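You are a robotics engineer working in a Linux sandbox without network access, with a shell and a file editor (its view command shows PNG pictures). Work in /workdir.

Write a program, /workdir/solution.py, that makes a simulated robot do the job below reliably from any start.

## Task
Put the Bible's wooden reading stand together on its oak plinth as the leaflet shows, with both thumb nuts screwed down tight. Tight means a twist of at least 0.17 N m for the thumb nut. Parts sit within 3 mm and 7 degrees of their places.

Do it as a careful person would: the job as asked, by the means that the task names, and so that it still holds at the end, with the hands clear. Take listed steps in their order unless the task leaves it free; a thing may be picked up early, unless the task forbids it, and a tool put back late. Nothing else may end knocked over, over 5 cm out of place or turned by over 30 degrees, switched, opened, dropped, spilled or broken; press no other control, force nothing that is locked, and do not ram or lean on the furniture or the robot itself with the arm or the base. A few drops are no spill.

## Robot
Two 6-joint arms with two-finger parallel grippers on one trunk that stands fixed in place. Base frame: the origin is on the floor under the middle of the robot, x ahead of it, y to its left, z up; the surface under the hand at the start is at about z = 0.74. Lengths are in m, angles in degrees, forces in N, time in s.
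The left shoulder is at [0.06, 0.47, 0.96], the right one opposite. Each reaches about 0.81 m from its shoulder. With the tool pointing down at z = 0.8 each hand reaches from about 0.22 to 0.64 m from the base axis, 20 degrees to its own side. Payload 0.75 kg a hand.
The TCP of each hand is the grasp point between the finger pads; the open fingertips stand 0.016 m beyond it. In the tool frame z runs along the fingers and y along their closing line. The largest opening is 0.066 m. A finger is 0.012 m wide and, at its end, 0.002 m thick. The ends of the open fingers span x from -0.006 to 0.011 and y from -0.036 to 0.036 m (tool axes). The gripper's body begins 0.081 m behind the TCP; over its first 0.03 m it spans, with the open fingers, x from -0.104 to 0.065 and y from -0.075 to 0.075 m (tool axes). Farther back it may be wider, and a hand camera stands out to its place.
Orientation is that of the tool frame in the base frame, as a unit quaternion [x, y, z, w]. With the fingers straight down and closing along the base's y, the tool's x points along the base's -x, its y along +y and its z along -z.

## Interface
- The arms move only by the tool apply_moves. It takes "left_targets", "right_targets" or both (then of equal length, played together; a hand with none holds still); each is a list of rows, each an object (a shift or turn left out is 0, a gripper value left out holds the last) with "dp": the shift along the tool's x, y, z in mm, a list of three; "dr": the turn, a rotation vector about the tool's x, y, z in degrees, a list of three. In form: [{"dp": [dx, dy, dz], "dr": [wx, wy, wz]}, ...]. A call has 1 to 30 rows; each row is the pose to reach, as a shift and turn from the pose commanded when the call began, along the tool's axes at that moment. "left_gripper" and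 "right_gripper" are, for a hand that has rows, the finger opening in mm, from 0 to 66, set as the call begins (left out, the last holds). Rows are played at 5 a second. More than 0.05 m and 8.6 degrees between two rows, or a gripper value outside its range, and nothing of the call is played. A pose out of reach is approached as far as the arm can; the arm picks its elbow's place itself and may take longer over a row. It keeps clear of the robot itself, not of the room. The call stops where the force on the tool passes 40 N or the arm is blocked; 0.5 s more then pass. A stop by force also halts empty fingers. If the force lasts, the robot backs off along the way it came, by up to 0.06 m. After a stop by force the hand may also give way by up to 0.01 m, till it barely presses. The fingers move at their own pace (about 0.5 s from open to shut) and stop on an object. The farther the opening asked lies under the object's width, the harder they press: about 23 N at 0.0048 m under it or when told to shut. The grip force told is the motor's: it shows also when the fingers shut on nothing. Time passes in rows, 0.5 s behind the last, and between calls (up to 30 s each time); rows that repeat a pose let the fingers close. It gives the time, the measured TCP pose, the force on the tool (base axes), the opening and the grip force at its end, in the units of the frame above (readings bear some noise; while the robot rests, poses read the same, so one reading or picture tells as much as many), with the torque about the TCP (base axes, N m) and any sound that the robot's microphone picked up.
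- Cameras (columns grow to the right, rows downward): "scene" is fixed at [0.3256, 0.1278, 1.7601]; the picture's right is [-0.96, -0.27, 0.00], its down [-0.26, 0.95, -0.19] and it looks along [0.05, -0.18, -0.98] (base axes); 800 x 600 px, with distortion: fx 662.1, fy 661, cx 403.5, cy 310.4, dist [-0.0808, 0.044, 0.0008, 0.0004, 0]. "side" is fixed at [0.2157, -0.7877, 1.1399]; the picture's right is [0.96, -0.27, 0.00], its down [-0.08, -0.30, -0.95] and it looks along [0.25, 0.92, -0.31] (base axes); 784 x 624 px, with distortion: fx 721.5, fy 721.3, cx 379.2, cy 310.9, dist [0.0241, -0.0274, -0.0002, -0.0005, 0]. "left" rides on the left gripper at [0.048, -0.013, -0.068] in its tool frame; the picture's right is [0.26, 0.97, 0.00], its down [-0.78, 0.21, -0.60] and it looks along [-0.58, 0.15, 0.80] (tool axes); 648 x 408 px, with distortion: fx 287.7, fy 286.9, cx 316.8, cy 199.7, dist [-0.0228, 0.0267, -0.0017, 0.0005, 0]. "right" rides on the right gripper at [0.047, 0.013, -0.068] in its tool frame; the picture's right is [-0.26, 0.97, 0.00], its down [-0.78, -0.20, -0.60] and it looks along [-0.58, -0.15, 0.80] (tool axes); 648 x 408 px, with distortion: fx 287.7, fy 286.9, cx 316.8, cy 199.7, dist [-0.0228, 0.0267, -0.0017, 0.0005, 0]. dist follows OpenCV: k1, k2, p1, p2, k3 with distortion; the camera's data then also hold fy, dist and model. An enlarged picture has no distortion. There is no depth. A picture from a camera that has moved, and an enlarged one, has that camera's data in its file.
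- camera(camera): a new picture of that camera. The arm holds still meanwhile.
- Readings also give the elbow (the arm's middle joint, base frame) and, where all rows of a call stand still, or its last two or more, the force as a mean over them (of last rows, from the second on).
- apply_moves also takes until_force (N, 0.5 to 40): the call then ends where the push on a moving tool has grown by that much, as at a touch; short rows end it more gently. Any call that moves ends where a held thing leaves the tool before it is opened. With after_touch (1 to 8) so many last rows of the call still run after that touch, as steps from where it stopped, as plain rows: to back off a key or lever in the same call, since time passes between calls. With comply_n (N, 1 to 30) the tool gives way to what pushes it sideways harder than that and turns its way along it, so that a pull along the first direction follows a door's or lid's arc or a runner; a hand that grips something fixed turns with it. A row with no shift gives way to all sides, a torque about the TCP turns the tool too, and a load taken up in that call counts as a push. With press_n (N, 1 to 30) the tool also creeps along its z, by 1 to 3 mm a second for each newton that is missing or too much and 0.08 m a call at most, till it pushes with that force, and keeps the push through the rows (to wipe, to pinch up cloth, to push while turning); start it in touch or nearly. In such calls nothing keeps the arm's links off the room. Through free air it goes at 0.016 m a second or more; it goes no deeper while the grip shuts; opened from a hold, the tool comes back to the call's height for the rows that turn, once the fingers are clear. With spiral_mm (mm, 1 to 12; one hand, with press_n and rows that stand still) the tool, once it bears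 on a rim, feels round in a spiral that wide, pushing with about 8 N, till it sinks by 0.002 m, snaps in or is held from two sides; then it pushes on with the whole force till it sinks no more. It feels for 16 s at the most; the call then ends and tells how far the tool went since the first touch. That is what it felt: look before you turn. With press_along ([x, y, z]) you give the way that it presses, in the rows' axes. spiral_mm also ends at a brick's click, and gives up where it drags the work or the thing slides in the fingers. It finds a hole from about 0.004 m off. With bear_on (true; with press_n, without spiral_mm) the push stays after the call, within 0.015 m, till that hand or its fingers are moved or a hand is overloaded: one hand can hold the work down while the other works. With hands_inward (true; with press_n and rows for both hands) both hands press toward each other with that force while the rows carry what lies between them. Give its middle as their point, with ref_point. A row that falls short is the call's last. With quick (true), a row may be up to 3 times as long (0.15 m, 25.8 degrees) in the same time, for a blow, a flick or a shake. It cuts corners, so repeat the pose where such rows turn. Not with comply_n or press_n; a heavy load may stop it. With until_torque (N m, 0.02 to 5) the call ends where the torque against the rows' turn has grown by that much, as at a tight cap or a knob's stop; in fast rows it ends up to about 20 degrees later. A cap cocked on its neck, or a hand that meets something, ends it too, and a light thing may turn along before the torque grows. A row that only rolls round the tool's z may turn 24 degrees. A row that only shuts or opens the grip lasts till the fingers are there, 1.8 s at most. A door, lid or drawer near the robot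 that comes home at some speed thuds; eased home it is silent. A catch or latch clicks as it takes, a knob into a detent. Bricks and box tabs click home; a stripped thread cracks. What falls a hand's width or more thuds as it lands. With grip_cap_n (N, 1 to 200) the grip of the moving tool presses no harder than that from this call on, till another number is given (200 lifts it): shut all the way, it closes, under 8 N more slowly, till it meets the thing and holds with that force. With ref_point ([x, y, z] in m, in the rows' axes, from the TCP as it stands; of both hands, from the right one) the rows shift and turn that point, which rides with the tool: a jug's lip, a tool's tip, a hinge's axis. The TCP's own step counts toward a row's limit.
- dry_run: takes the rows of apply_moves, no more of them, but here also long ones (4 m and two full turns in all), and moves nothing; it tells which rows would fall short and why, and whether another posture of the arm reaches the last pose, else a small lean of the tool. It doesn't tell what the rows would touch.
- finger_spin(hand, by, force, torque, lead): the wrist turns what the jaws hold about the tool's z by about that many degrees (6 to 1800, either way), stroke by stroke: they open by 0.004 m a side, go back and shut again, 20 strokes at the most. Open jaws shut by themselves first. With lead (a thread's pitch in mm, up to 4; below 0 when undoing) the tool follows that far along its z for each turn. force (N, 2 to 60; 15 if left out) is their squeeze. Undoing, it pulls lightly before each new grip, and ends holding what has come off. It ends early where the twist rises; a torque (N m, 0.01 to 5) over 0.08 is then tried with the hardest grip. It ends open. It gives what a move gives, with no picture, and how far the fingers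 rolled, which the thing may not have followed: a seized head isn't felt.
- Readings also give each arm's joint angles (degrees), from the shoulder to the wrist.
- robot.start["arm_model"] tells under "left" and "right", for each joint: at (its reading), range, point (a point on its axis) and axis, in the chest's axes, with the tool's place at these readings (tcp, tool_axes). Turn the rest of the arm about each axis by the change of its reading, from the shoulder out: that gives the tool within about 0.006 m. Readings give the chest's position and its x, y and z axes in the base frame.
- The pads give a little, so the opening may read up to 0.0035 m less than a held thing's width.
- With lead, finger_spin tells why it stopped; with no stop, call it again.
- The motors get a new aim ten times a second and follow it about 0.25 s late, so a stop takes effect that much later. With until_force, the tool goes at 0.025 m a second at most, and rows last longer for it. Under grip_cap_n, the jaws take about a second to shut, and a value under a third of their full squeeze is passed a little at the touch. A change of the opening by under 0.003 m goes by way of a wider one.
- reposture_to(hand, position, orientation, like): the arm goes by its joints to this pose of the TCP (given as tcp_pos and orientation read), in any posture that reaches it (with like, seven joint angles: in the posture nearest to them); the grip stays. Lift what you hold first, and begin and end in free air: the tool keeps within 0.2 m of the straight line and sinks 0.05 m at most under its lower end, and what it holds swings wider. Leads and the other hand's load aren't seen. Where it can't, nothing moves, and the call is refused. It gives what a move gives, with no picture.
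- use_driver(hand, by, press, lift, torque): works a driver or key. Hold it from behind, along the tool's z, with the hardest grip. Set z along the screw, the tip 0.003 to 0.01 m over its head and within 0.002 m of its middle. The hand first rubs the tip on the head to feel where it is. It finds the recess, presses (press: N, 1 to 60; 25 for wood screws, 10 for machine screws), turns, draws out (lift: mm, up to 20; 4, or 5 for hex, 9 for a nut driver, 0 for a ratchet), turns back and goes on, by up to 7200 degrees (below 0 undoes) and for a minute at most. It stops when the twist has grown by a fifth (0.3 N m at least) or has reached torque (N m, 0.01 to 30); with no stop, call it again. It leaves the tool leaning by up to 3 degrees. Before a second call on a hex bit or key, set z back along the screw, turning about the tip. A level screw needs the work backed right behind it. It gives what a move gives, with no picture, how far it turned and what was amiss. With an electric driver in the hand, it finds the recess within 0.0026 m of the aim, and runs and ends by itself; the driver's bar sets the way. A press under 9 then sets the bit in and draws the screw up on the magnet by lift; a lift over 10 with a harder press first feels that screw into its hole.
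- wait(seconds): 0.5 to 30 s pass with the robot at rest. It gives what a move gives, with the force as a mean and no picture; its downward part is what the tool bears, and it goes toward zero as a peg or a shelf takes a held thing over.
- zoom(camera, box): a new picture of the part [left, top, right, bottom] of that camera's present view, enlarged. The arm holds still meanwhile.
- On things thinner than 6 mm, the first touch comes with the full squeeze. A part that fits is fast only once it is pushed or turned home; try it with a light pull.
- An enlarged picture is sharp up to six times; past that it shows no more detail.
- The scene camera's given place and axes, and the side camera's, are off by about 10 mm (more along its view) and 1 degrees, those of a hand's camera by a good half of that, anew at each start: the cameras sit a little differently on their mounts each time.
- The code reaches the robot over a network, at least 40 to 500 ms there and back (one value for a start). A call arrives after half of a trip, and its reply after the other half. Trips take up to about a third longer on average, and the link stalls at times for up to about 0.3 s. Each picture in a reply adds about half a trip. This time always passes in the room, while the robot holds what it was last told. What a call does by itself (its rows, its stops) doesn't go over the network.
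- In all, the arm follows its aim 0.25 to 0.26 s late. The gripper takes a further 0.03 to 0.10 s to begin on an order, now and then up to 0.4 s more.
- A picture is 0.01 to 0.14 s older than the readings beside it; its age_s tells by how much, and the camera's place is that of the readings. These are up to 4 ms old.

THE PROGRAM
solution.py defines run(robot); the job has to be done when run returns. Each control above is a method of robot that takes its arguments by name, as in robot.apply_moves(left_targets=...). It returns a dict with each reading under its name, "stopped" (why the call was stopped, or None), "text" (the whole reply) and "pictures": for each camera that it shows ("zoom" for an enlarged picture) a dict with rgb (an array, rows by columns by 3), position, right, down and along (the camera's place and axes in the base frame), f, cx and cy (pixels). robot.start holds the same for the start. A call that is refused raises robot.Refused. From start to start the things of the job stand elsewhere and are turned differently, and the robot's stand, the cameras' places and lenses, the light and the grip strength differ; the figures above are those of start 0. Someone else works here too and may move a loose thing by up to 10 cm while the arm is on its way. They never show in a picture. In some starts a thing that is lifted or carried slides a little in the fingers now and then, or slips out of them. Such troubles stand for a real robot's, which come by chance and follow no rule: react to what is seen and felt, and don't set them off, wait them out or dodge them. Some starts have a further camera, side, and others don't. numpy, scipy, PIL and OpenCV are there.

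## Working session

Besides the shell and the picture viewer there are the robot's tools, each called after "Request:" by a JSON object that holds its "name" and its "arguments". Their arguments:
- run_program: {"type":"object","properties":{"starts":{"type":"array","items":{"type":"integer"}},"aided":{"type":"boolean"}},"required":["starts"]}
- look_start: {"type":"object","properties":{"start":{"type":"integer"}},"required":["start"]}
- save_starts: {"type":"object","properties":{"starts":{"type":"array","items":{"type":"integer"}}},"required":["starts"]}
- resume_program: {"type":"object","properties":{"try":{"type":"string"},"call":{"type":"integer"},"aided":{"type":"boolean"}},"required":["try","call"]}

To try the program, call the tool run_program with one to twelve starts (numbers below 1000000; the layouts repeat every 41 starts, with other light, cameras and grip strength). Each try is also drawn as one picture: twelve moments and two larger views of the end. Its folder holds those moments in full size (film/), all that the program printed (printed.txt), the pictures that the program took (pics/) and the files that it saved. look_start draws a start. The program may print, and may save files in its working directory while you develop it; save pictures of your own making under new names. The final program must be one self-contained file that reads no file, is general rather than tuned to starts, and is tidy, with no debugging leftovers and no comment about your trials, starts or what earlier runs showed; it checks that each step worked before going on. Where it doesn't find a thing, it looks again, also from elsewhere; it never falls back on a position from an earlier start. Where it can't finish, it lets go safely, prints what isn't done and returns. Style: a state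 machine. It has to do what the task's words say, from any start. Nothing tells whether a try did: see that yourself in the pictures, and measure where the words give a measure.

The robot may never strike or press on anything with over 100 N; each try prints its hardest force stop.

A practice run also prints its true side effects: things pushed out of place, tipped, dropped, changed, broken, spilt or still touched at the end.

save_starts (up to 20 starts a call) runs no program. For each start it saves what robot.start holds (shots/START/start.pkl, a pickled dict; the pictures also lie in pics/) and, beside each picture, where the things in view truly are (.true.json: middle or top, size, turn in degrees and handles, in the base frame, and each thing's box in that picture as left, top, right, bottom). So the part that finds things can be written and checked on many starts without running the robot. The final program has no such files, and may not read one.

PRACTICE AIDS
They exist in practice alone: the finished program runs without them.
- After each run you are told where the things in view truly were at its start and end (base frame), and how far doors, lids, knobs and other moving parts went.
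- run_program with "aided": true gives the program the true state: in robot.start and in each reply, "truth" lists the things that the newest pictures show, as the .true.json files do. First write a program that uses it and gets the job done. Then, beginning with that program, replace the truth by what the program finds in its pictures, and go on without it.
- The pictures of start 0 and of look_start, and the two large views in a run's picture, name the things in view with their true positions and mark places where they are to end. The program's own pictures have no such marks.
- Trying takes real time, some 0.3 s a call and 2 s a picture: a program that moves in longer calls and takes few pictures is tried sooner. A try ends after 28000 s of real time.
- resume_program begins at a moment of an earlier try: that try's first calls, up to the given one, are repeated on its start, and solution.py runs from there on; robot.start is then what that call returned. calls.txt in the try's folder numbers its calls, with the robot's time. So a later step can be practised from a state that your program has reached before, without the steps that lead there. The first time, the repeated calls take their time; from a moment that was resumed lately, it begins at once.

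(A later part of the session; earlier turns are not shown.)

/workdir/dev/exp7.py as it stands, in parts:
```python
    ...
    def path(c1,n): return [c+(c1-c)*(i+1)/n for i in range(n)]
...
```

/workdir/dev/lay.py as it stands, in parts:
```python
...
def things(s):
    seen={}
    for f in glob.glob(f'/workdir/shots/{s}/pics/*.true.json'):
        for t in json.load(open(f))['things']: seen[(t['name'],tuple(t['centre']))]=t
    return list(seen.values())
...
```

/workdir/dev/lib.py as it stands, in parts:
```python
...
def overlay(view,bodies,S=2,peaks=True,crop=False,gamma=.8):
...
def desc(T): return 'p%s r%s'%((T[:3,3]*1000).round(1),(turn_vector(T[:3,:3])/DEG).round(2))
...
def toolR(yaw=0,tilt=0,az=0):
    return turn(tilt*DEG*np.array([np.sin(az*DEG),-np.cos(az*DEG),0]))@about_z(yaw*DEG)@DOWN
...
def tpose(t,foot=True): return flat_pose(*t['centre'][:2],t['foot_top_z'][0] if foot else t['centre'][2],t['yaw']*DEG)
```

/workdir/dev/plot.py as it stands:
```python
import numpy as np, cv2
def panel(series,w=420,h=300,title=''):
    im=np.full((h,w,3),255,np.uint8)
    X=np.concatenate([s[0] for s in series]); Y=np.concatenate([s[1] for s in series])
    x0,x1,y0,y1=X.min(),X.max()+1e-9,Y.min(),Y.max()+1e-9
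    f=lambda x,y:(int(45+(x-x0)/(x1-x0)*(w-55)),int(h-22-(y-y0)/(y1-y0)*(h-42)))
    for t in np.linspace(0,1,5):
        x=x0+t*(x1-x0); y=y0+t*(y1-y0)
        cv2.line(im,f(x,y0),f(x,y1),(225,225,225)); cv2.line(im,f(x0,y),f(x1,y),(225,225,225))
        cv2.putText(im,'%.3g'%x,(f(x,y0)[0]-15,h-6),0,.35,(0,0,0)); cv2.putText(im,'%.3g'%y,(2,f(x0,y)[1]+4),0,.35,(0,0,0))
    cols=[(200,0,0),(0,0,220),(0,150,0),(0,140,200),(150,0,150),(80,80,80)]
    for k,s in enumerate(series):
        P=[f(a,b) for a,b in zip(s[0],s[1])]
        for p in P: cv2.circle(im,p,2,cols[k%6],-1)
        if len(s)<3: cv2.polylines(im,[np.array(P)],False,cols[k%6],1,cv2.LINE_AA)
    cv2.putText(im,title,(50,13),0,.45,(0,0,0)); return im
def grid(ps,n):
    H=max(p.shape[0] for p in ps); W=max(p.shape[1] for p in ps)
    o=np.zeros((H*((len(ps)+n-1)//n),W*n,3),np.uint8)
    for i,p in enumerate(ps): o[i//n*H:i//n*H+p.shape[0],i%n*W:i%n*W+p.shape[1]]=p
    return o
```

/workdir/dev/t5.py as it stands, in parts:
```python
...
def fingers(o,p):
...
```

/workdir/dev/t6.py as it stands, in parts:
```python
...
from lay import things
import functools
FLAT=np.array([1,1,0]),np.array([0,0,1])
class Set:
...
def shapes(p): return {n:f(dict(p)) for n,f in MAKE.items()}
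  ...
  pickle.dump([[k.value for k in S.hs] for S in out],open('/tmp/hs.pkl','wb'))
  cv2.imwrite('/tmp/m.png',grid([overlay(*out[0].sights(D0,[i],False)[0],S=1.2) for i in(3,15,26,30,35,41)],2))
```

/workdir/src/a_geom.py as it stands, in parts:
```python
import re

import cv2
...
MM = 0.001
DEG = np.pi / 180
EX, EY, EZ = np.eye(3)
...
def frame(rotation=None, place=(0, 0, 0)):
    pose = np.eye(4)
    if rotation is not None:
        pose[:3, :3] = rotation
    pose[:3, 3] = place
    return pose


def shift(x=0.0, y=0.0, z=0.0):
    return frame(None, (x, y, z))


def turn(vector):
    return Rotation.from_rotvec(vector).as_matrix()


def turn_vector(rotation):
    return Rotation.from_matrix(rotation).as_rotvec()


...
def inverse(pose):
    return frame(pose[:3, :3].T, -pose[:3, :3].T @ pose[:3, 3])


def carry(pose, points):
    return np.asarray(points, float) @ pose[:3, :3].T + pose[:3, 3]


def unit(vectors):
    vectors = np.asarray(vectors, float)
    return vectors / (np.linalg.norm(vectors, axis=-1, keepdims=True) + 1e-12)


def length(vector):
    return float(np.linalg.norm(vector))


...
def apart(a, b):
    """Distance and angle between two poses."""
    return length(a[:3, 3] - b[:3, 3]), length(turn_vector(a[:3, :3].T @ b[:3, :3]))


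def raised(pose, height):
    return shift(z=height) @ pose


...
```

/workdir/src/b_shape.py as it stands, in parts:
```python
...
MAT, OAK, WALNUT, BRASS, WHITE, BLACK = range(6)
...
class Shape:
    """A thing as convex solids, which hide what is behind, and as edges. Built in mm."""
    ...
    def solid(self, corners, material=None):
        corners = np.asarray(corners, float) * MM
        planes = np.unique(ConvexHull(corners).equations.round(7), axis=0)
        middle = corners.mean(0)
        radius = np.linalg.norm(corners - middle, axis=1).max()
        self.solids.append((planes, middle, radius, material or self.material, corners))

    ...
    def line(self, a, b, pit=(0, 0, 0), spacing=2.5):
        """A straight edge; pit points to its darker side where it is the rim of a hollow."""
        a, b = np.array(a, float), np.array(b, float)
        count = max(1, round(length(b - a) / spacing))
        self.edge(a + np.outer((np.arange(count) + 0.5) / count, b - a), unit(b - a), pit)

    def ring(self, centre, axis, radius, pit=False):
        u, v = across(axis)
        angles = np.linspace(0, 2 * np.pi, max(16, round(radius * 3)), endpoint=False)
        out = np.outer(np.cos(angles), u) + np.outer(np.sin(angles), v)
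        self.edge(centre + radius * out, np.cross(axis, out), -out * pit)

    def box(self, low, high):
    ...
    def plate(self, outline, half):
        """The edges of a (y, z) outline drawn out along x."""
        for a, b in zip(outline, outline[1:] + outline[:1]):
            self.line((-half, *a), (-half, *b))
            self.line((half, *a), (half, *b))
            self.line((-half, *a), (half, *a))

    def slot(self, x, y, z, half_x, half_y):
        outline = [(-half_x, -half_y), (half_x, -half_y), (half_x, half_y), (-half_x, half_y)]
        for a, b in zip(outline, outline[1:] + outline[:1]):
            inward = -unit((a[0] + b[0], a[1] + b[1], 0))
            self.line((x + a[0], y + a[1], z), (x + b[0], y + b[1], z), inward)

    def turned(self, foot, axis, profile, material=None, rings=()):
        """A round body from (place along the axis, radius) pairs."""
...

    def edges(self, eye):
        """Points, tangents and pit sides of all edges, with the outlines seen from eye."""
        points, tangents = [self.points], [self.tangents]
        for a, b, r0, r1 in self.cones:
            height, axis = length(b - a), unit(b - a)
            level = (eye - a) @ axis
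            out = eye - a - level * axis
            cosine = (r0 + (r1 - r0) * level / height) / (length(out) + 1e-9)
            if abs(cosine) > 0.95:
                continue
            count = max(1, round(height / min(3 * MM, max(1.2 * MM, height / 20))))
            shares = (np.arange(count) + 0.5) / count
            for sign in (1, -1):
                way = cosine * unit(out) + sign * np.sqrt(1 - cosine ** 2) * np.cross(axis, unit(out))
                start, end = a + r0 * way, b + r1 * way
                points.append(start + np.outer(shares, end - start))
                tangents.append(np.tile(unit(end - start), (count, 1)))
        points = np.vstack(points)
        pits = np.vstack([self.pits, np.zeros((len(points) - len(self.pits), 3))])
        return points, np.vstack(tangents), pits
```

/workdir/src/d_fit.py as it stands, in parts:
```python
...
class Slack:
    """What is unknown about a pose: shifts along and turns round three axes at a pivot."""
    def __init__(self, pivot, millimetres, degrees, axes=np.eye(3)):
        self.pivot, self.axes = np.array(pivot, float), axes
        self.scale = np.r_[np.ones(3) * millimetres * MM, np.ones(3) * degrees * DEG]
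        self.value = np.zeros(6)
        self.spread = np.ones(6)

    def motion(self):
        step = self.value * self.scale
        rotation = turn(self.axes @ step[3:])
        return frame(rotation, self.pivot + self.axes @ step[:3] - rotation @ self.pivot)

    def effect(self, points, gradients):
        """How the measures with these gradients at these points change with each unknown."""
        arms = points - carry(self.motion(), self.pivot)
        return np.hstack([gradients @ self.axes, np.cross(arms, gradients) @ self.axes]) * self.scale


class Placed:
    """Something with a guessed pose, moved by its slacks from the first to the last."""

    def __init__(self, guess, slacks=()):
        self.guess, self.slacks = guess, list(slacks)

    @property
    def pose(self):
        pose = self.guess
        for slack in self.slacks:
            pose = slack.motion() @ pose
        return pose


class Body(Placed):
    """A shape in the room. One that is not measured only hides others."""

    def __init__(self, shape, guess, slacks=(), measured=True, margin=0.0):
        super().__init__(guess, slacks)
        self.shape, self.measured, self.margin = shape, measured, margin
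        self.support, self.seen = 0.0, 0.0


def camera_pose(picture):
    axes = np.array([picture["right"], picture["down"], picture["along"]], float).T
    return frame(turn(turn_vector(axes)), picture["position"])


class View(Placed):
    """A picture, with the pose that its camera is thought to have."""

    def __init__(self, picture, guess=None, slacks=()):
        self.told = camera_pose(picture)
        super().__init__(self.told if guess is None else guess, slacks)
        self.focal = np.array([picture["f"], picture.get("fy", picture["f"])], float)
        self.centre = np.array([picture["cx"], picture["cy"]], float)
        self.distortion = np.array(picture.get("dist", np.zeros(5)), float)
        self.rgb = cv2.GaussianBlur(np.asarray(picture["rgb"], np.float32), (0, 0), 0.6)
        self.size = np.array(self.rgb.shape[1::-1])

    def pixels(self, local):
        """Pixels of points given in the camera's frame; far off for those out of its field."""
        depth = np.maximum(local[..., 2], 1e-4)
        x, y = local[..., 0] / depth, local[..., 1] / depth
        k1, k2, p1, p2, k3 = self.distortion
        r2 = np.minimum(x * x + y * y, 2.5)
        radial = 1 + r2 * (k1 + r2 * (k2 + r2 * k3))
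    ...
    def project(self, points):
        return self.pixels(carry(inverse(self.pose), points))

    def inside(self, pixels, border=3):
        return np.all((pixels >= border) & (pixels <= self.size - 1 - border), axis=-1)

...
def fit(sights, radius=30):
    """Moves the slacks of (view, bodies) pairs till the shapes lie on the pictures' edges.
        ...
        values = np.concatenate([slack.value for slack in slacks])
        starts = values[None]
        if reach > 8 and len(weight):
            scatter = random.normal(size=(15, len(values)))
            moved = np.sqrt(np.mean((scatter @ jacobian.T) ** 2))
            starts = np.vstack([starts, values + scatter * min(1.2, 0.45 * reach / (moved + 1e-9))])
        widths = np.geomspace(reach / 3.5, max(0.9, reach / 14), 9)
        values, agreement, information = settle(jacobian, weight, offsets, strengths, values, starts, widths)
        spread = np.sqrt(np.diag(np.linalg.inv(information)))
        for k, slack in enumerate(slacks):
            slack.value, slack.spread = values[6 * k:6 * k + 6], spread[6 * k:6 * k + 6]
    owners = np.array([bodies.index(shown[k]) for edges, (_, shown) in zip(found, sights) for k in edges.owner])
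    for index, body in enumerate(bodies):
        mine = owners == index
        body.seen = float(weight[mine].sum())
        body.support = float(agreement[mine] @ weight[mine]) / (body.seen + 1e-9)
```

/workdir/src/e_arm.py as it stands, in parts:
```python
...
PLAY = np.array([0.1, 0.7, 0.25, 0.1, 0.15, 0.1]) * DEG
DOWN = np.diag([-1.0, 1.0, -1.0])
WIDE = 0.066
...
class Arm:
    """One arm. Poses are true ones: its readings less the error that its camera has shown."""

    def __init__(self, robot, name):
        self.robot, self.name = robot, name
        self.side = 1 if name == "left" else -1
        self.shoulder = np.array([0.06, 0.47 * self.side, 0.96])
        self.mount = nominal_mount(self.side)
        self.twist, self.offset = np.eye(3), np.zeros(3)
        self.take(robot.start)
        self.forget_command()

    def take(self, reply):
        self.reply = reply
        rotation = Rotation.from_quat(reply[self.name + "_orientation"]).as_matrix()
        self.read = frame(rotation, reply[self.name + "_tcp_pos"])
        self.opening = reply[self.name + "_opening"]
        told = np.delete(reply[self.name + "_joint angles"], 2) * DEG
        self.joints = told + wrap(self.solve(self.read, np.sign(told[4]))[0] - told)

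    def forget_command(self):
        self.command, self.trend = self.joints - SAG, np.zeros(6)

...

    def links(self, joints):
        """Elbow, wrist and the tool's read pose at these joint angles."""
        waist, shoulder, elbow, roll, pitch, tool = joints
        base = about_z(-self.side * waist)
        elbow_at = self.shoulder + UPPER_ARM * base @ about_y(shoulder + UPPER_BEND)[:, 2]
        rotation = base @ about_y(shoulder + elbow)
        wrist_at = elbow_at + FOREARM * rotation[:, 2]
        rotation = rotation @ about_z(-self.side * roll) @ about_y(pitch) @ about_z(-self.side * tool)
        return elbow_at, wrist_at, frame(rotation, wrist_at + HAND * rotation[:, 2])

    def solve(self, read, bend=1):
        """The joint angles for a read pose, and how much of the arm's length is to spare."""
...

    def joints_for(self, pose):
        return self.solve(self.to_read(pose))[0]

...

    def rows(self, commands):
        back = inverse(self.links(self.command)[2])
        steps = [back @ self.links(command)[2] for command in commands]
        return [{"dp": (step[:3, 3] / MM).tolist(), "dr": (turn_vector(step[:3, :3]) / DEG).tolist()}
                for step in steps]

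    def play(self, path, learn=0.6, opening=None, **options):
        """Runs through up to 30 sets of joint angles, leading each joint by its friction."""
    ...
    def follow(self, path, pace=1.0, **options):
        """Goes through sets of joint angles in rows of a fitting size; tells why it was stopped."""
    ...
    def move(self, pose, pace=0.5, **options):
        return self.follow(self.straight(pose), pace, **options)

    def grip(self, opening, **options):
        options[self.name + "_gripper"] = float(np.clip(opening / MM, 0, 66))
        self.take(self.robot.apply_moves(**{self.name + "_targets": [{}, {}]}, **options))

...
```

```bash
cd /workdir
cat > src/c_parts.py <<'E'


STUDS = [(-102, -58), (102, -58)]
SLOTS = [(-85, 20), (85, 20)]
NOTCHES = [(-29, 42.3), (5, 76.3), (39, 110.3)]
PEG_HOLES = [-42, 42]
ORIGIN = np.zeros(3)


def plinth_shape():
    shape = Shape(OAK)
    shape.box((-120, -80, 0), (120, 80, 18))
    for x, y in SLOTS:
        shape.slot(x, y, 18, 7.0, 40.8)
    for x, y in STUDS:
        shape.turned(np.array([x, y, 0]), EZ, [(18, 2.8), (42, 2.8), (44, 1.8)], BRASS, rings=(44,))
    return shape


def ledge_shape():
    shape = Shape(WALNUT)
    shape.box((-120, -19, 0), (120, 19, 14))
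    for x, _ in STUDS:
        shape.ring(np.array([x, 0, 14]), EZ, 3.7, pit=True)
    for x in PEG_HOLES:
        shape.ring(np.array([x, 0, 14]), EZ, 4.3, pit=True)
    return shape


def nut_shape():
    shape = Shape(BRASS)
    shape.turned(ORIGIN, EZ, [(0, 7.5), (4, 7.5), (4, 12.2), (15, 12.2)], rings=(0, 4, 15))
    for z in (0, 15):
        shape.ring(z * EZ, EZ, 3.0, pit=True)
    return shape


def side_shape():
    shape = Shape(OAK)

    def piece(outline):
        shape.solid([(x, y, z) for x in (-6, 6) for y, z in outline])

    tooth = [(-55, 12), (-55, 33.5)]
    outline = [(40, 12), (40, 0), (-40, 0), (-40, 12)] + tooth
    piece([(y, z) for y in (-40, 40) for z in (0, 13)])
    for y, z in NOTCHES:
        front, back = [(y - 8, z + 9), (y - 5.7, z + 7)], [(y + 5.7, z + 19.5), (y + 8, z + 25)]
        piece(tooth + front + [(y - 5.7, 12)])
        piece([(y - 7, 12), (y - 7, z), (55, z), (55, 12)])
        outline += front + [(y - 5.7, z), (y + 5.7, z)] + back
        tooth = [(y + 5.7, 12)] + back
    horn = [(52, 140), (55, 140), (55, 12)]
    piece(tooth + horn)
    shape.plate(outline + horn, 6)
    return shape


def rail_shape():
    shape = Shape(WALNUT)
    end = [(77, 8), (79, 5), (91.5, 5), (93.5, 8), (104, 8), (106, 6.5)]
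    shape.turned(ORIGIN, EX, [(-s, r) for s, r in end[::-1]] + end, rings=(-106, -93.5, -77, 77, 93.5, 106))
    return shape


def peg_shape():
    shape = Shape(BRASS)
    profile = [(0, 3), (2, 3.9), (12, 3.9), (12, 6.4), (29, 6.4), (34, 4), (45, 4), (49.5, 6.4), (53, 6.4), (58, 3.3)]
    shape.turned(ORIGIN, EZ, profile, rings=(0, 12, 58))
    return shape


def block_shape():
    shape = Shape(WHITE)
    shape.box((-95, -55, 0), (95, 55, 18))
    return shape


def cradle_shape():
    shape = Shape(WHITE)
    shape.box((-60, -72, 0), (60, 72, 4))
    for low, high in ((-60, -48), (48, 60)):
        shape.solid([(x, y, z) for x in (low, high) for y in (-72, 72) for z in (0, 12)])
        for start, end in ((-72, -57), (-39, -9), (9, 39), (57, 72)):
            shape.box((low, start, 4), (high, end, 21))
    return shape


def finger_shape(opening):
    """Both fingers in the tool frame, at an opening in m."""
    shape = Shape(BLACK)
    for sign in (1, -1):
        def at(x, y, z):
            return x, sign * (y + opening / MM / 2), z
        tip = [at(x, y, 16) for x in (8.5, -1.3) for y in (0, 1.6)]
        root = [at(x, y, -24) for x in (16.5, -15.5) for y in (3.8, 19.1)]
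        shape.solid(tip + root)
        shape.solid(root + [at(x, y, z) for x, z in ((20, -35), (-23, -47)) for y in (4, 23)])
        shape.solid([at(x, y, z) for x, z in ((20, -35), (27, -44), (31, -56), (28, -80), (-35, -80), (-23, -47))
                     for y in (5, 25)])
        for a, b in ((tip[0], tip[2]), (tip[0], tip[1]), (tip[1], root[1]), (tip[2], root[2])):
            shape.line(a, b, spacing=1.5 if b in tip else 3)
    return shape


def palm_shape():
    """The gripper's body, camera, housing and wrist in the tool frame."""
    shape = Shape(BLACK)
    for xs, ys, zs in (((-30, 30), (-75, 75), (-110, -72)), ((30, 66), (-26, 26), (-104, -74)),
                       ((-116, -30), (-26, 26), (-142, -81)), ((-30, 30), (-30, 30), (-230, -110))):
        shape.solid([(x, y, z) for x in xs for y in ys for z in zs])
    return shape


def nominal_mount(side):
    """The hand camera's pose in the tool frame; side is 1 for the left hand, -1 for the right."""
    axes = np.array([(0.2559 * side, 0.9667, 0), (-0.7757, 0.2053 * side, -0.5967), (-0.5769, 0.1529 * side, 0.8025)])
    return frame(turn(turn_vector(axes.T)), (0.0475, -0.0127 * side, -0.0675))


PLINTH, LEDGE, NUT, SIDE, RAIL, PEG = (
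    plinth_shape(), ledge_shape(), nut_shape(), side_shape(), rail_shape(), peg_shape())
BLOCK, CRADLE, PALM = block_shape(), cradle_shape(), palm_shape()
E
python3 - <<'E'
s=open('src/d_fit.py').read()
s=s.replace('''        self.scale = np.r_[np.ones(3) * millimetres * MM, np.ones(3) * degrees * DEG]
        self.value = np.zeros(6)
        self.spread = np.ones(6)
''','''        self.scale = np.diag(np.r_[np.ones(3) * millimetres * MM, np.ones(3) * degrees * DEG])
        self.value, self.doubt = np.zeros(6), np.eye(6)
''')
s=s.replace("step = self.value * self.scale","step = self.scale @ self.value")
s=s.replace("np.cross(arms, gradients) @ self.axes]) * self.scale","np.cross(arms, gradients) @ self.axes]) @ self.scale")
s=s.replace('''        spread = np.sqrt(np.diag(np.linalg.inv(information)))
        for k, slack in enumerate(slacks):
            slack.value, slack.spread = values[6 * k:6 * k + 6], spread[6 * k:6 * k + 6]
''','''        doubt = np.linalg.inv(information)
        for k, slack in enumerate(slacks):
            own = slice(6 * k, 6 * k + 6)
            slack.value, slack.doubt = values[own], doubt[own, own]
''')
open('src/d_fit.py','w').write(s)
s=open('src/e_arm.py').read()
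s=s.replace('''        self.twist, self.offset = np.eye(3), np.zeros(3)
        self.take''','''        self.errors, self.doubt = np.zeros(9), np.diag(ERROR_SIZES ** 2)
        self.residue = np.eye(4)
        self.take''')
a=s.index('    @property\n    def pose'); b=s.index('    def links')
s=s[:a]+'''    @property
    def pose(self):
        return self.pose_at(self.joints)

    def modelled(self, joints, errors):
        return shift(*errors[6:]) @ self.links(joints + errors[:6])[2]

    def pose_at(self, joints):
        return self.modelled(joints, self.errors) @ self.residue

    def reach(self, pose):
        """The joint readings for a true pose, and how much of the arm's length is to spare."""
        joints, spare = self.solve(shift(*-self.errors[6:]) @ pose @ inverse(self.residue))
        return joints - self.errors[:6], spare

    def joints_for(self, pose):
        return self.reach(pose)[0]

    def sensitivity(self):
        here = self.modelled(self.joints, self.errors)
        return np.array([difference(self.modelled(self.joints, self.errors + 1e-5 * step), here)
                         for step in np.eye(9)]).T / 1e-5

    def slack(self):
        """What is unknown about the hand's true pose."""
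        sensitivity = self.sensitivity()
        slack = Slack(self.pose[:3, 3], 1.2, 0.35)
        slack.scale = np.linalg.cholesky(sensitivity @ self.doubt @ sensitivity.T + slack.scale ** 2)
        return slack

    def learn(self, slack):
        """Takes in where a picture has shown the hand to be."""
        seen = slack.motion() @ self.pose
        expected = slack.scale @ slack.scale.T
        gain = self.doubt @ self.sensitivity().T @ np.linalg.inv(expected)
        self.errors = self.errors + gain @ difference(seen, self.modelled(self.joints, self.errors))
        self.doubt = self.doubt - gain @ (expected - slack.scale @ slack.doubt @ slack.scale.T) @ gain.T
        self.doubt += 0.004 * np.diag(ERROR_SIZES ** 2)
        self.residue = inverse(self.modelled(self.joints, self.errors)) @ seen

'''+s[b:]
a=s.index('    def joints_for(self, pose):\n        return self.solve'); b=s.index('    def rows')
s=s[:a]+s[b:]
s=s.replace('''DOWN = np''','''# How large the errors of the six joint readings and of the arm's place may be.
ERROR_SIZES = np.r_[np.array([1.2, 0.7, 0.7, 3.5, 1.5, 1.5]) * DEG, np.full(3, 7 * MM)]
DOWN = np''')
s=s.replace('''"""One arm. Poses are true ones: its readings less the error that its camera has shown."""''','''"""One arm. Its poses are true ones: the readings less the errors that its camera has shown."""''')
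open('src/e_arm.py','w').write(s)
s=open('src/a_geom.py').read()
s=s.replace('''def raised(''','''def difference(a, b):
    """The shift and the turn, along the base's axes, that lead from pose b to pose a."""
    return np.r_[a[:3, 3] - b[:3, 3], turn_vector(a[:3, :3] @ b[:3, :3].T)]


def raised(''')
open('src/a_geom.py','w').write(s)
E
cat > src/f_world.py <<'E'


# ------------------------------------------------------------------- world

class Thing:
    """A thing on the table, or carried by a hand or by another thing."""

    def __init__(self, name, shape, pose):
        self.name, self.shape = name, shape
        self.carrier, self.local = None, pose
        self.support, self.seen = 0.0, 0.0
        self.freedom = (np.array([3, 3, 0]), np.array([0, 0, 1.5]))

    @property
    def pose(self):
        return self.local if self.carrier is None else self.carrier.pose @ self.local

    def put(self, pose):
        self.local = pose if self.carrier is None else inverse(self.carrier.pose) @ pose

    def attach(self, carrier, millimetres, degrees):
        """From now on it moves with the carrier, and is that unsure along the carrier's axes."""
        pose = self.pose
        self.carrier, self.freedom = carrier, (np.array(millimetres), np.array(degrees))
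        self.put(pose)

    def slack(self):
        if self.carrier is None:
            return Slack(self.pose[:3, 3], *self.freedom)
        pivot = carry(self.carrier.pose, (0, 0, 0.008)) if isinstance(self.carrier, Arm) else self.pose[:3, 3]
        return Slack(pivot, *self.freedom, self.carrier.pose[:3, :3])


class World:
    def __init__(self, robot):
        self.robot = robot
        self.left, self.right = Arm(robot, "left"), Arm(robot, "right")
        self.things = []

    def other(self, arm):
        return self.left if arm is self.right else self.right

    def calibrate(self, arm):
        """Finds the hand camera's place on its mount from the outlines of the fingers."""
        pictures = []
        for opening in (0.02, WIDE):
            arm.grip(opening)
            pictures.append((arm.picture(), finger_shape(arm.opening)))
        mount = nominal_mount(arm.side)
        for start in [ORIGIN] + [sign * 1.5 * axis for axis in np.eye(3) for sign in (1, -1)]:
            slack = Slack(mount[:3, 3], np.array([4.5, 3.5, 6.5]), 0.5)
            slack.value[:3] = start
            sights = [(View(picture, mount, [slack]), [Body(shape, np.eye(4))]) for picture, shape in pictures]
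            fit(sights, 60)
            if min(bodies[0].support for _, bodies in sights) > 0.7:
                arm.mount = sights[0][0].pose
                return True
        return False

    def look(self, arm, radius=24):
        """Takes a picture with a hand's camera and corrects the hand and all that it shows."""
        picture = arm.picture()
        slacks = {None: [], self.left: [self.left.slack()], self.right: [self.right.slack()]}
        view = View(picture, arm.pose @ arm.mount, slacks[arm])

        def chain(thing):
            if thing not in slacks:
                slacks[thing] = [thing.slack()] + chain(thing.carrier)
            return slacks[thing]

        shown = {thing: Body(thing.shape, thing.pose, chain(thing)) for thing in self.things
                 if view.inside(view.project(carry(thing.pose, thing.shape.cloud)), -radius).any()}
        hands = [Body(finger_shape(hand.opening), hand.pose, slacks[hand], False, margin)
                 for hand, margin in ((arm, 1.2 * MM), (self.other(arm), 3 * MM))]
        hands.append(Body(PALM, self.other(arm).pose, measured=False))
        for thing in self.things:
            thing.support = thing.seen = 0.0
        if not shown:
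            return False
        fit([(view, list(shown.values()) + hands)], radius)
        self.last = view, list(shown.values()) + hands
        for thing, body in shown.items():
            thing.support, thing.seen = body.support, body.seen
        borne = {thing: body.pose for thing, body in shown.items() if body.support > 0.45 and body.seen > 6}
        if sum(thing.seen for thing in borne if thing.carrier is not arm) > 25:
            arm.learn(slacks[arm][0])
        for thing in borne:
            thing.local = slacks[thing][0].motion() @ thing.local if thing.carrier is None else (
                inverse(shown[thing].guess @ inverse(thing.local)) @ slacks[thing][0].motion() @ shown[thing].guess)
        return bool(borne)
E
python3 - <<'E'
s=open('/workdir/src/b_shape.py').read()
s=s.replace('''    def edges(self, eye):''','''    @functools.cached_property
    def cloud(self):
        """Points along the edges of the solids, no more than about 6 mm apart."""
        points = []
        for *_, corners in self.solids:
            for face in corners[ConvexHull(corners).simplices]:
                for a, b in zip(face, np.roll(face, 1, axis=0)):
                    points.append(np.linspace(a, b, 2 + int(length(b - a) / 0.006)))
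        points = np.vstack(points)
        return points[np.unique(np.round(points / 0.004), axis=0, return_index=True)[1]]

    def edges(self, eye):''')
open('/workdir/src/b_shape.py','w').write(s)
s=open('/workdir/src/a_geom.py').read()
open('/workdir/src/a_geom.py','w').write(s.replace('import re\n','import functools\n'))
E
cat > dev/aid.py <<'E'
from lib import *
import time
SH={'oak plinth':PLINTH,'ledge bar':LEDGE,'thumb nut':NUT,'round rail':RAIL,'notched side':SIDE,'page peg':PEG,'parts block':BLOCK,'rail cradle':CRADLE}
N=[0]
_look=World.look
def look(w,arm,*a,**k):
    r=_look(w,arm,*a,**k); N[0]+=1
    if hasattr(w,'last'):
        cv2.imwrite('L%03d.jpg'%N[0],overlay(*w.last,S=1.5))
    print('  L%d'%N[0],arm.name[0],' '.join('%s%d:%.2f'%(t.name[:4],t.seen,t.support) for t in w.things if t.seen>5),*['hold '+desc(t.local) for t in w.things if t.carrier is arm])
    return r
World.look=look
def world(robot,start):
    from lay import things
    w=World(robot)
    for t in things(start):
        if t['name'] in SH: w.things.append(Thing(t['name'].split()[1 if t['name']!='ledge bar' else 0],SH[t['name']],tpose(t,t['name']!='round rail')))
    return w
def get(w,n): return [t for t in w.things if t.name==n]
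def zoom(robot,arm,name,box):
    p=robot.zoom(camera=arm.name,box=box)['pictures']['zoom']; cv2.imwrite(name+'.png',p['rgb'][:,:,::-1]); pickle.dump((p,arm.pose@arm.mount),open(name+'.pkl','wb'))
def err(arm,T): d=difference(arm.pose,T); return '%s %s F%s o%.1f'%((d[:3]/MM).round(1),(d[3:]/DEG).round(1),arm.reply[arm.name+'_wrist_force'],arm.opening/MM)
def settle_at(arm,T,tol=.7,n=4):
    for i in range(n):
        d=difference(T,arm.pose)
        if length(d[:2])<tol*MM and abs(d[2])<2.5*tol*MM: break
        arm.play([arm.joints_for(T)]*2)
    print('  settle',i,err(arm,T))
def toolG(p,z,y):
    z,y=unit(z),unit(y); return frame(np.array([np.cross(y,z),y,z]).T,np.array(p)*MM)
E
cat > dev/exp9.py <<'E'
import sys; sys.path.insert(0,'/workdir/dev')
from aid import *
def run(robot):
    w=world(robot,37); R,L=w.right,w.left
    L.follow([L.joints_for(frame(toolR(0),[.3,.5,1.02]))])
    R.follow([R.joints_for(frame(toolR(0),[.36,-.2,.95]))]); print(w.calibrate(R)); w.look(R,50)
    P=get(w,'plinth')[0]; le=get(w,'ledge')[0]
    G=toolG((0,0,18.5),-EZ,-EY)
    print(R.joints_for(le.pose@G)/DEG)
    R.follow([R.joints_for(raised(le.pose@G,.06))]); w.look(R)
    R.move(raised(le.pose@G,.02),opening=.056); w.look(R)
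    zoom(robot,R,'zl',[200,60,460,224])
    R.move(le.pose@G); settle_at(R,le.pose@G,1); w.look(R)
    R.grip(0); print(err(R,le.pose@G)); le.attach(R,(1.5,1,1.5),(1,2,1)); le.local[1,3]=0; w.look(R)
    R.move(raised(R.pose,.07)); w.look(R)
    tgt=lambda h:raised(P.pose@shift(0,-.058,.018),h*MM)@inverse(le.local)
    R.move(tgt(45)); w.look(R)
    R.move(tgt(33)); w.look(R)
    for h in(31,29.5,28): R.play([R.joints_for(tgt(h))]*2); print(h,err(R,tgt(h)))
    w.look(R); settle_at(R,tgt(28))
    for h in(24,18,10,2,-2,-4): R.play([R.joints_for(tgt(h))]*2); print(h,err(R,tgt(h)))
    w.look(R); print(desc(inverse(P.pose)@le.pose))
    R.grip(.056); le.attach(P,(1,1,3),(1,1,1)); R.move(raised(R.pose,.06)); w.look(R); print(desc(le.local))
    nut=min(get(w,'nut'),key=lambda t:t.pose[1,3])
    def NG(T,yaw=20): return frame(toolR(yaw),T[:3,3]+[0,0,.019])
    R.follow([R.joints_for(raised(NG(nut.pose),.06))],opening=.046); w.look(R)
    R.move(raised(NG(nut.pose),.02)); w.look(R); zoom(robot,R,'zn',[220,40,420,166])
    R.move(NG(nut.pose)); settle_at(R,NG(nut.pose),.6); w.look(R)
    R.grip(0); nut.attach(R,(1.5,1,1.5),(1,2,0)); nut.local[1,3]=0; w.look(R); print(err(R,NG(nut.pose)))
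    R.move(raised(R.pose,.07)); w.look(R); zoom(robot,R,'zn2',[220,60,420,186])
    def tgt(h):
        Rm=toolR(20); p=carry(P.pose,(.102,-.058,.044+h*MM)); return frame(Rm,p-Rm@nut.local[:3,3])
    R.move(tgt(20)); w.look(R); R.move(tgt(7)); w.look(R); zoom(robot,R,'zn3',[220,60,420,186])
    for h in(5,3.5,2): R.play([R.joints_for(tgt(h))]*2); print(h,err(R,tgt(h)))
    w.look(R); settle_at(R,tgt(2))
    for h in(0,-2,-4,-6): R.play([R.joints_for(tgt(h))]*2); print(h,err(R,tgt(h)))
    w.look(R); zoom(robot,R,'zn4',[220,60,420,186]); print(desc(inverse(P.pose)@nut.pose))
    for i in range(3):
        r=robot.finger_spin(hand='right',by=1800,force=15,torque=.25,lead=1.0); R.take(r); R.forget_command()
        print('\n'.join(l for l in r['text'].split('\n') if not l.startswith(('left','chest')))[:900]); print(err(R,tgt(0)))
        nut.attach(P,(1,1,4),(1,1,0)); w.look(R); print(desc(nut.local))
    R.move(raised(R.pose,.08))
E
cp dev/exp9.py solution.py; cd dev; python3 -c "
from aid import *
print([len(s.cloud) for s in SH.values()],len(PALM.cloud),len(finger_shape(.02).cloud))"
```

```text
[526, 356, 107, 606, 841, 120, 354, 893] 898 544
```

Request:
{"name": "run_program", "arguments": {"starts": [37], "aided": true}}

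```text
start 37: the program ran to its end; ended at 111 s after 81 calls; force stops 4, the hardest at 44 N; side effects: none; picture: runs/013_start37/film.png
truly, at the start (base frame, m): oak plinth middle [0.504, -0.172, 0.762], turned -92.0 degrees; notched side middle [0.578, 0.078, 0.816], turned -90.0 degrees; page peg middle [0.549, 0.143, 0.775], turned -90.0 degrees; notched side middle [0.578, 0.018, 0.816], turned -90.0 degrees; page peg middle [0.605, 0.143, 0.775], turned -90.0 degrees; round rail middle [0.281, 0.107, 0.748], turned -88.0 degrees; round rail middle [0.381, 0.176, 0.76], turned -108.0 degrees; round rail middle [0.427, 0.162, 0.76], turned -108.0 degrees; ledge bar middle [0.355, -0.163, 0.747], turned -103.0 degrees; thumb nut middle [0.272, -0.116, 0.747], turned -44.0 degrees; thumb nut middle [0.242, 0.143, 0.747], turned 105.0 degrees; rail cradle middle [0.381, 0.176, 0.75], turned -108.0 degrees; bronze altar middle [0.303, 0.359, 0.758], turned -97.0 degrees; wash basin middle [0.377, 0.359, 0.757], turned -90.0 degrees; pillar middle [0.454, 0.359, 0.786], turned -90.0 degrees; basin rest middle [0.377, 0.359, 0.747], turned -90.0 degrees
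truly, at the end (base frame, m): oak plinth middle [0.504, -0.172, 0.762], turned -92.0 degrees; notched side middle [0.578, 0.078, 0.816], turned -90.0 degrees; page peg middle [0.549, 0.143, 0.775], turned -90.0 degrees; notched side middle [0.578, 0.018, 0.816], turned -90.0 degrees; page peg middle [0.605, 0.143, 0.775], turned -90.0 degrees; round rail middle [0.281, 0.107, 0.748], turned -88.0 degrees; round rail middle [0.381, 0.176, 0.76], turned -108.0 degrees; round rail middle [0.427, 0.162, 0.76], turned -108.0 degrees; ledge bar middle [0.461, -0.165, 0.778], turned -93.0 degrees; thumb nut middle [0.475, -0.268, 0.772], turned 85.0 degrees; thumb nut middle [0.242, 0.143, 0.747], turned 105.0 degrees; tin lid middle [0.565, -0.39, 0.749], turned 90.0 degrees; lampstand middle [0.34, 0.49, 0.767], turned -84.0 degrees; flask cap middle [0.565, -0.465, 0.748], turned 90.0 degrees; bread tin middle [0.655, -0.39, 0.755], turned -90.0 degrees; bread table middle [0.34, 0.56, 0.758], turned -94.0 degrees
[-5.9, -4.3, 26.5] o23.8
2 [ 3.3  2.4 10.4] [ 0.3 -1.   0.1] F[-11.8, -7.1, 37.1] o23.8
  L19 r plin169:0.87 ledg88:0.73 nut38:0.89 hold p[ 1.3 -0.3 17.1] r[  94.55 -151.73   -1.51]
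  settle 3 [ 3.7  2.9 12.9] [ 0.8 -1.3  0.2] F[-0.6, -0.2, 1.9] o23.8
0 [ 3.9  2.9 14.6] [ 0.6 -1.3  0.2] F[-7.4, -3.8, 28.7] o23.8
-2 [ 4.1  3.1 16.9] [ 0.7 -1.4  0.2] F[-0.3, -0.5, 3.5] o23.8
-4 [ 4.7  3.1 18.7] [ 0.8 -1.7  0.2] F[-7.1, -4.1, 33.9] o23.8
-6 [ 4.9  3.4 21.1] [ 1.  -1.6  0.2] F[-0.2, -0.3, 1.2] o23.8
  L20 r plin162:0.87 ledg90:0.68 nut38:0.89 hold p[ 1.4 -0.3 17. ] r[  94.6  -151.82   -1.44]
p[ 98.  -52.7  58.6] r[ 0.39  0.01 48.63]
time_s: 104.1
right_tcp_pos: [0.4527, -0.2693, 0.8138]
right_orientation: [0.839, 0.542, 0.029, 0.032]
right_wrist_force: [-0.9, -0.6, 2.0]
right_mean force: [-1.18, -0.95, 1.43]
right_wrist_torque: [0.11, -0.04, -0.06]
right_opening: 0.0
right_grip_force: 17.1
right_joint angles: [28.6, 27.8, 0.0, 100.3, -4.5, 48.4, 145.8]
right_elbow: [0.2291, -0.3779, 1.1978]
stops so far: 4, the hardest at 44 N
fingers rolled: 140.0
strokes: 2
stopped: the grip shut on nothing
[ 9.2 -0.7 14.5] [   4.1    0.2 -138.4] F[-0.9, -0.6, 2.0] o0.0
  L21 r plin62:0.77 ledg73:0.22 nut7:0.02
p[ 99.7 -46.4  58.6] r[  0.42   4.81 -89.94]
time_s: 106.6
right_tcp_pos: [0.4526, -0.2694, 0.8136]
right_orientation: [0.84, 0.542, 0.029, 0.033]
right_wrist_force: [-1.2, -0.9, 1.3]
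right_mean force: [-1.27, -1.05, 1.39]
right_wrist_torque: [0.05, -0.04, -0.02]
right_opening: 0.0
right_grip_force: 17.2
right_joint angles: [28.6, 27.8, 0.0, 100.4, -4.5, 48.4, 145.8]
right_elbow: [0.2291, -0.3779, 1.1978]
stops so far: 4, the hardest at 44 N
fingers rolled: 0.0
strokes: 0
stopped: the jaws are shut, and hold nothing
[-62.4 -77.5 -26.9] [   4.4   -0.1 -138.4] F[-1.2, -0.9, 1.3] o0.0
  L22 r plin63:0.76 ledg73:0.22
p[ 99.7 -46.4  58.6] r[  0.42   4.81 -89.94]
time_s: 109.0
right_tcp_pos: [0.4525, -0.2694, 0.8134]
right_orientation: [0.839, 0.542, 0.028, 0.032]
right_wrist_force: [-1.0, -1.4, 1.5]
right_mean force: [-1.26, -1.21, 1.59]
right_wrist_torque: [0.08, -0.03, -0.03]
right_opening: 0.0
right_grip_force: 17.2
right_joint angles: [28.6, 27.8, 0.0, 100.4, -4.5, 48.4, 145.8]
right_elbow: [0.2291, -0.3779, 1.1978]
stops so far: 4, the hardest at 44 N
fingers rolled: 0.0
strokes: 0
stopped: the jaws are shut, and hold nothing
[-62.  -77.5 -27.1] [   4.3   -0.  -138.4] F[-1.0, -1.4, 1.5] o0.0
  L23 r plin62:0.75 ledg72:0.21
p[ 99.7 -46.4  58.6] r[  0.42   4.81 -89.94]
```

```bash
cd /workdir/runs/013_start37; head -42 printed.txt | cut -c1-200; cat > /workdir/dev/m.py <<'E'
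import sys,cv2; sys.path.insert(0,'/workdir/dev')
from plot import grid
a=sys.argv[1:]; n=2; W=780
if a[0].startswith('-'): n=int(a.pop(0)[1:]); W=1560//n
ims=[cv2.imread(f if '.' in f else 'L%03d.jpg'%int(f)) for f in a]
ims=[cv2.resize(i,(W,W*i.shape[0]//i.shape[1]),interpolation=cv2.INTER_AREA) for i in ims]
for i,f in zip(ims,a): cv2.putText(i,f[-22:],(5,18),0,.6,(0,255,255),2)
cv2.imwrite('/tmp/m.png',grid(ims,n))
E
python3 ../../dev/m.py 4 5 6 8 9 10
```

```text
True
  L1 r plin423:0.92 side18:0.85 rail17:0.85 ledg264:0.82
[ 47.894  34.29  101.758  -4.026  44.061 -30.463]
  L2 r plin200:0.86 side35:0.39 peg12:0.00 side48:0.36 rail40:0.73 rail39:0.70 ledg183:0.90 nut45:0.88 crad137:0.64
  L3 r plin156:0.76 side6:0.00 rail11:0.80 rail7:0.95 ledg176:0.90 nut29:0.86 crad20:0.34
  settle 0 [ 0.  -0.1  1. ] [ 0.  -0.3  0. ] F[1.6, 0.1, 4.3] o55.8
  L4 r plin95:0.80 ledg165:0.89 nut8:0.79
[-0.4 -0.5  0.1] [ 0.1 -0.5 -0. ] F[-2.0, -3.2, 5.6] o37.4
  L5 r plin73:0.83 ledg142:0.91 nut20:0.81 hold p[-0.3 -0.1 18.5] r[179.6    0.07  -0.13]
  L6 r plin121:0.84 side38:0.47 peg21:0.01 ledg141:0.84 nut72:0.83 crad54:0.78 hold p[ 0.5  0.1 18.3] r[178.98   0.03   0.12]
  L7 r plin53:0.99 side36:0.53 side58:0.52 ledg143:0.86 crad51:0.70 hold p[ 0.5  0.1 18.2] r[178.72   0.02   0.15]
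  L8 r plin88:0.98 side29:0.49 side50:0.48 ledg143:0.90 crad50:0.66 hold p[ 0.5  0.1 18.2] r[178.73   0.06   0.11]
31 [ 0.8  0.4 -0.6] [ 0.1 -0.  -0.2] F[6.8, 5.3, -0.3] o37.4
29.5 [-0.2 -0.2 -0.2] [0. 0. 0.] F[6.0, 4.5, 0.2] o37.4
28 [-0.4 -0.3 -0.9] [-0.2 -0.  -0.1] F[-1.9, -2.0, 2.0] o37.4
  L9 r plin50:0.99 side25:0.39 side40:0.42 ledg143:0.80 crad45:0.69 hold p[ 0.5  0.1 18.2] r[178.8    0.07   0.05]
  settle 3 [ 0.3  0.4 -0.8] [-0.   0.1  0.1] F[2.8, 2.7, -3.2] o37.4
24 [0.8 0.6 2.4] [ 0.1 -0.4  0.1] F[2.7, 1.9, 6.4] o37.4
18 [1.4 1.  8.2] [ 0.2 -0.4  0.1] F[0.8, 1.9, 16.1] o37.4
10 [1.9 2.5 7.8] [ 0.7 -0.5 -0.2] F[-2.7, -1.3, 18.2] o37.4
2 [ 1.7  1.2 -0.9] [ 0.1 -0.4 -0.3] F[0.2, 0.1, 10.9] o32.8
-2 [2.  1.2 2.3] [ 0.4 -0.4 -0.3] F[2.6, 3.4, 14.1] o32.8
-4 [2.  1.2 3.8] [ 0.3 -0.5 -0.3] F[3.7, 3.7, 17.6] o32.8
  L10 r plin104:0.37 side24:0.32 ledg124:0.27 crad5:0.72 hold p[ 0.5  0.1 18.2] r[178.8    0.07   0.05]
p[ -1.6 -56.3  17.7] r[ 0.41  0.45 -0.23]
  L11 r plin154:0.97 side37:0.51 side74:0.46 rail48:0.74 ledg176:0.86 crad99:0.76
p[ -2.1 -57.   42.9] r[ 0.7   0.47 -0.37]
  L12 r plin118:0.89 side7:0.00 side40:0.28 rail42:0.73 ledg102:0.87 nut62:0.86
  L13 r plin86:0.87 nut68:0.85
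  settle 3 [0.1 1.9 1.3] [ 0.5  0.  -0.2] F[3.6, 7.3, -7.0] o45.6
  L14 r plin52:0.84 nut72:0.80
  L15 r plin40:0.84 nut40:0.93 hold p[ 0.2 -0.4 19.6] r[-94.66 151.85   0.18]
[0.  0.3 0.6] [ 0.5 -0.  -0. ] F[2.9, 2.8, -1.7] o24.2
  L16 r plin143:0.89 side10:0.46 rail101:0.83 ledg114:0.74 nut40:0.90 hold p[-0.2 -0.5 20. ] r[-94.43 151.49  -0.04]
  L17 r plin179:0.87 ledg94:0.77 nut40:0.82 hold p[ 0.1 -0.4 19.6] r[-94.51 151.62   0.06]
  L18 r plin170:0.86 ledg88:0.81 nut41:0.89 hold p[ 0.8 -0.5 18.6] r[  93.54 -150.13   -3.08]
5 [3.6 1.9 8.4] [ 0.8 -0.8  0.1] F[-13.6, -7.1, 18.6] o23.8
3.5 [2.9 2.3 9.1] [ 0.3 -0.9  0.4] F[-5.9, -4.3, 26.5] o23.8
2 [ 3.3  2.4 10.4] [ 0.3 -1.   0.1] F[-11.8, -7.1, 37.1] o23.8
  L19 r plin169:0.87 ledg88:0.73 nut38:0.89 hold p[ 1.3 -0.3 17.1] r[  94.55 -151.73   -1.51]
  settle 3 [ 3.7  2.9 12.9] [ 0.8 -1.3  0.2] F[-0.6, -0.2, 1.9] o23.8
0 [ 3.9  2.9 14.6] [ 0.6 -1.3  0.2] F[-7.4, -3.8, 28.7] o23.8
```

View /tmp/m.png

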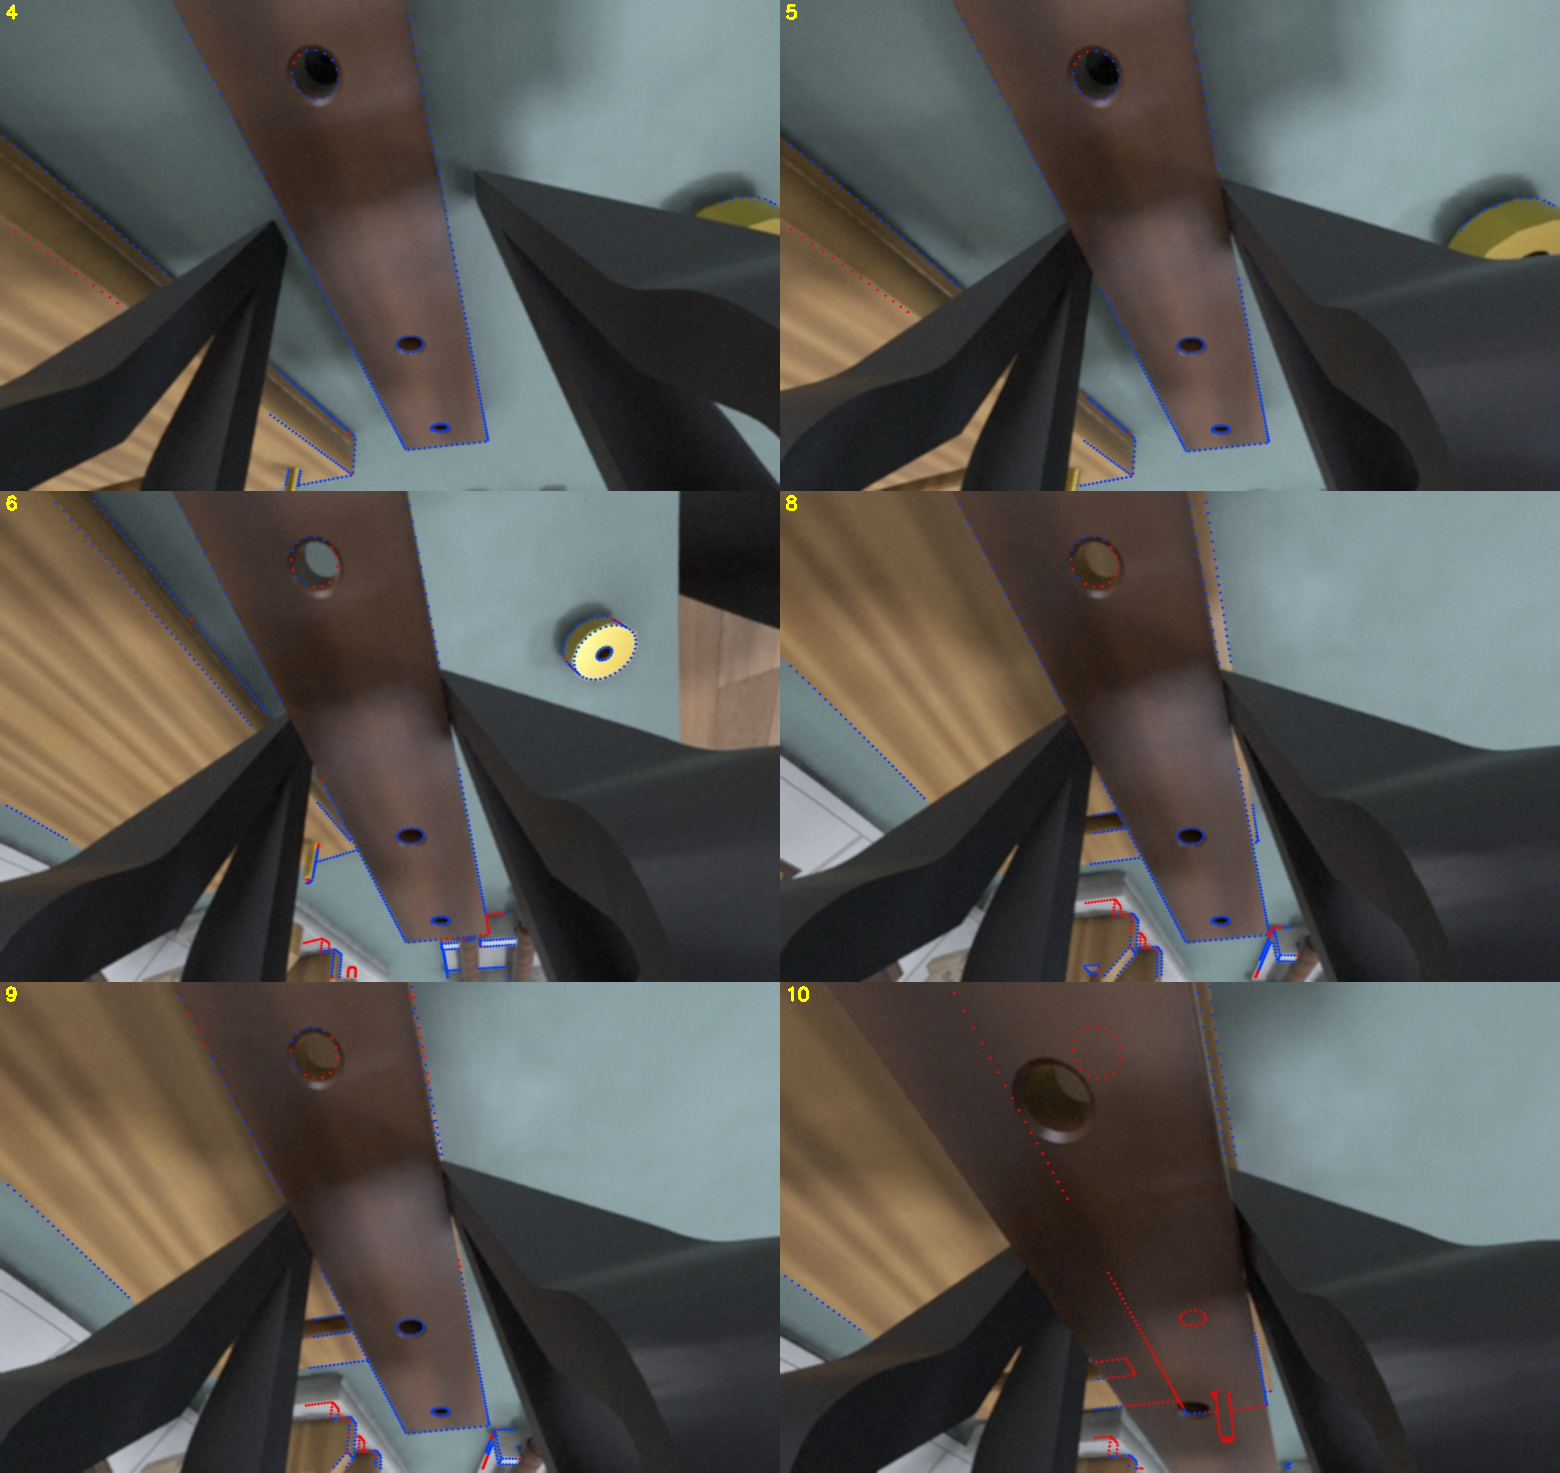

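```bash
cd /workdir/runs/013_start37; python3 ../../dev/m.py 11 zl.png zn.png zn2.png 17 18
```

```text
(no output)
```

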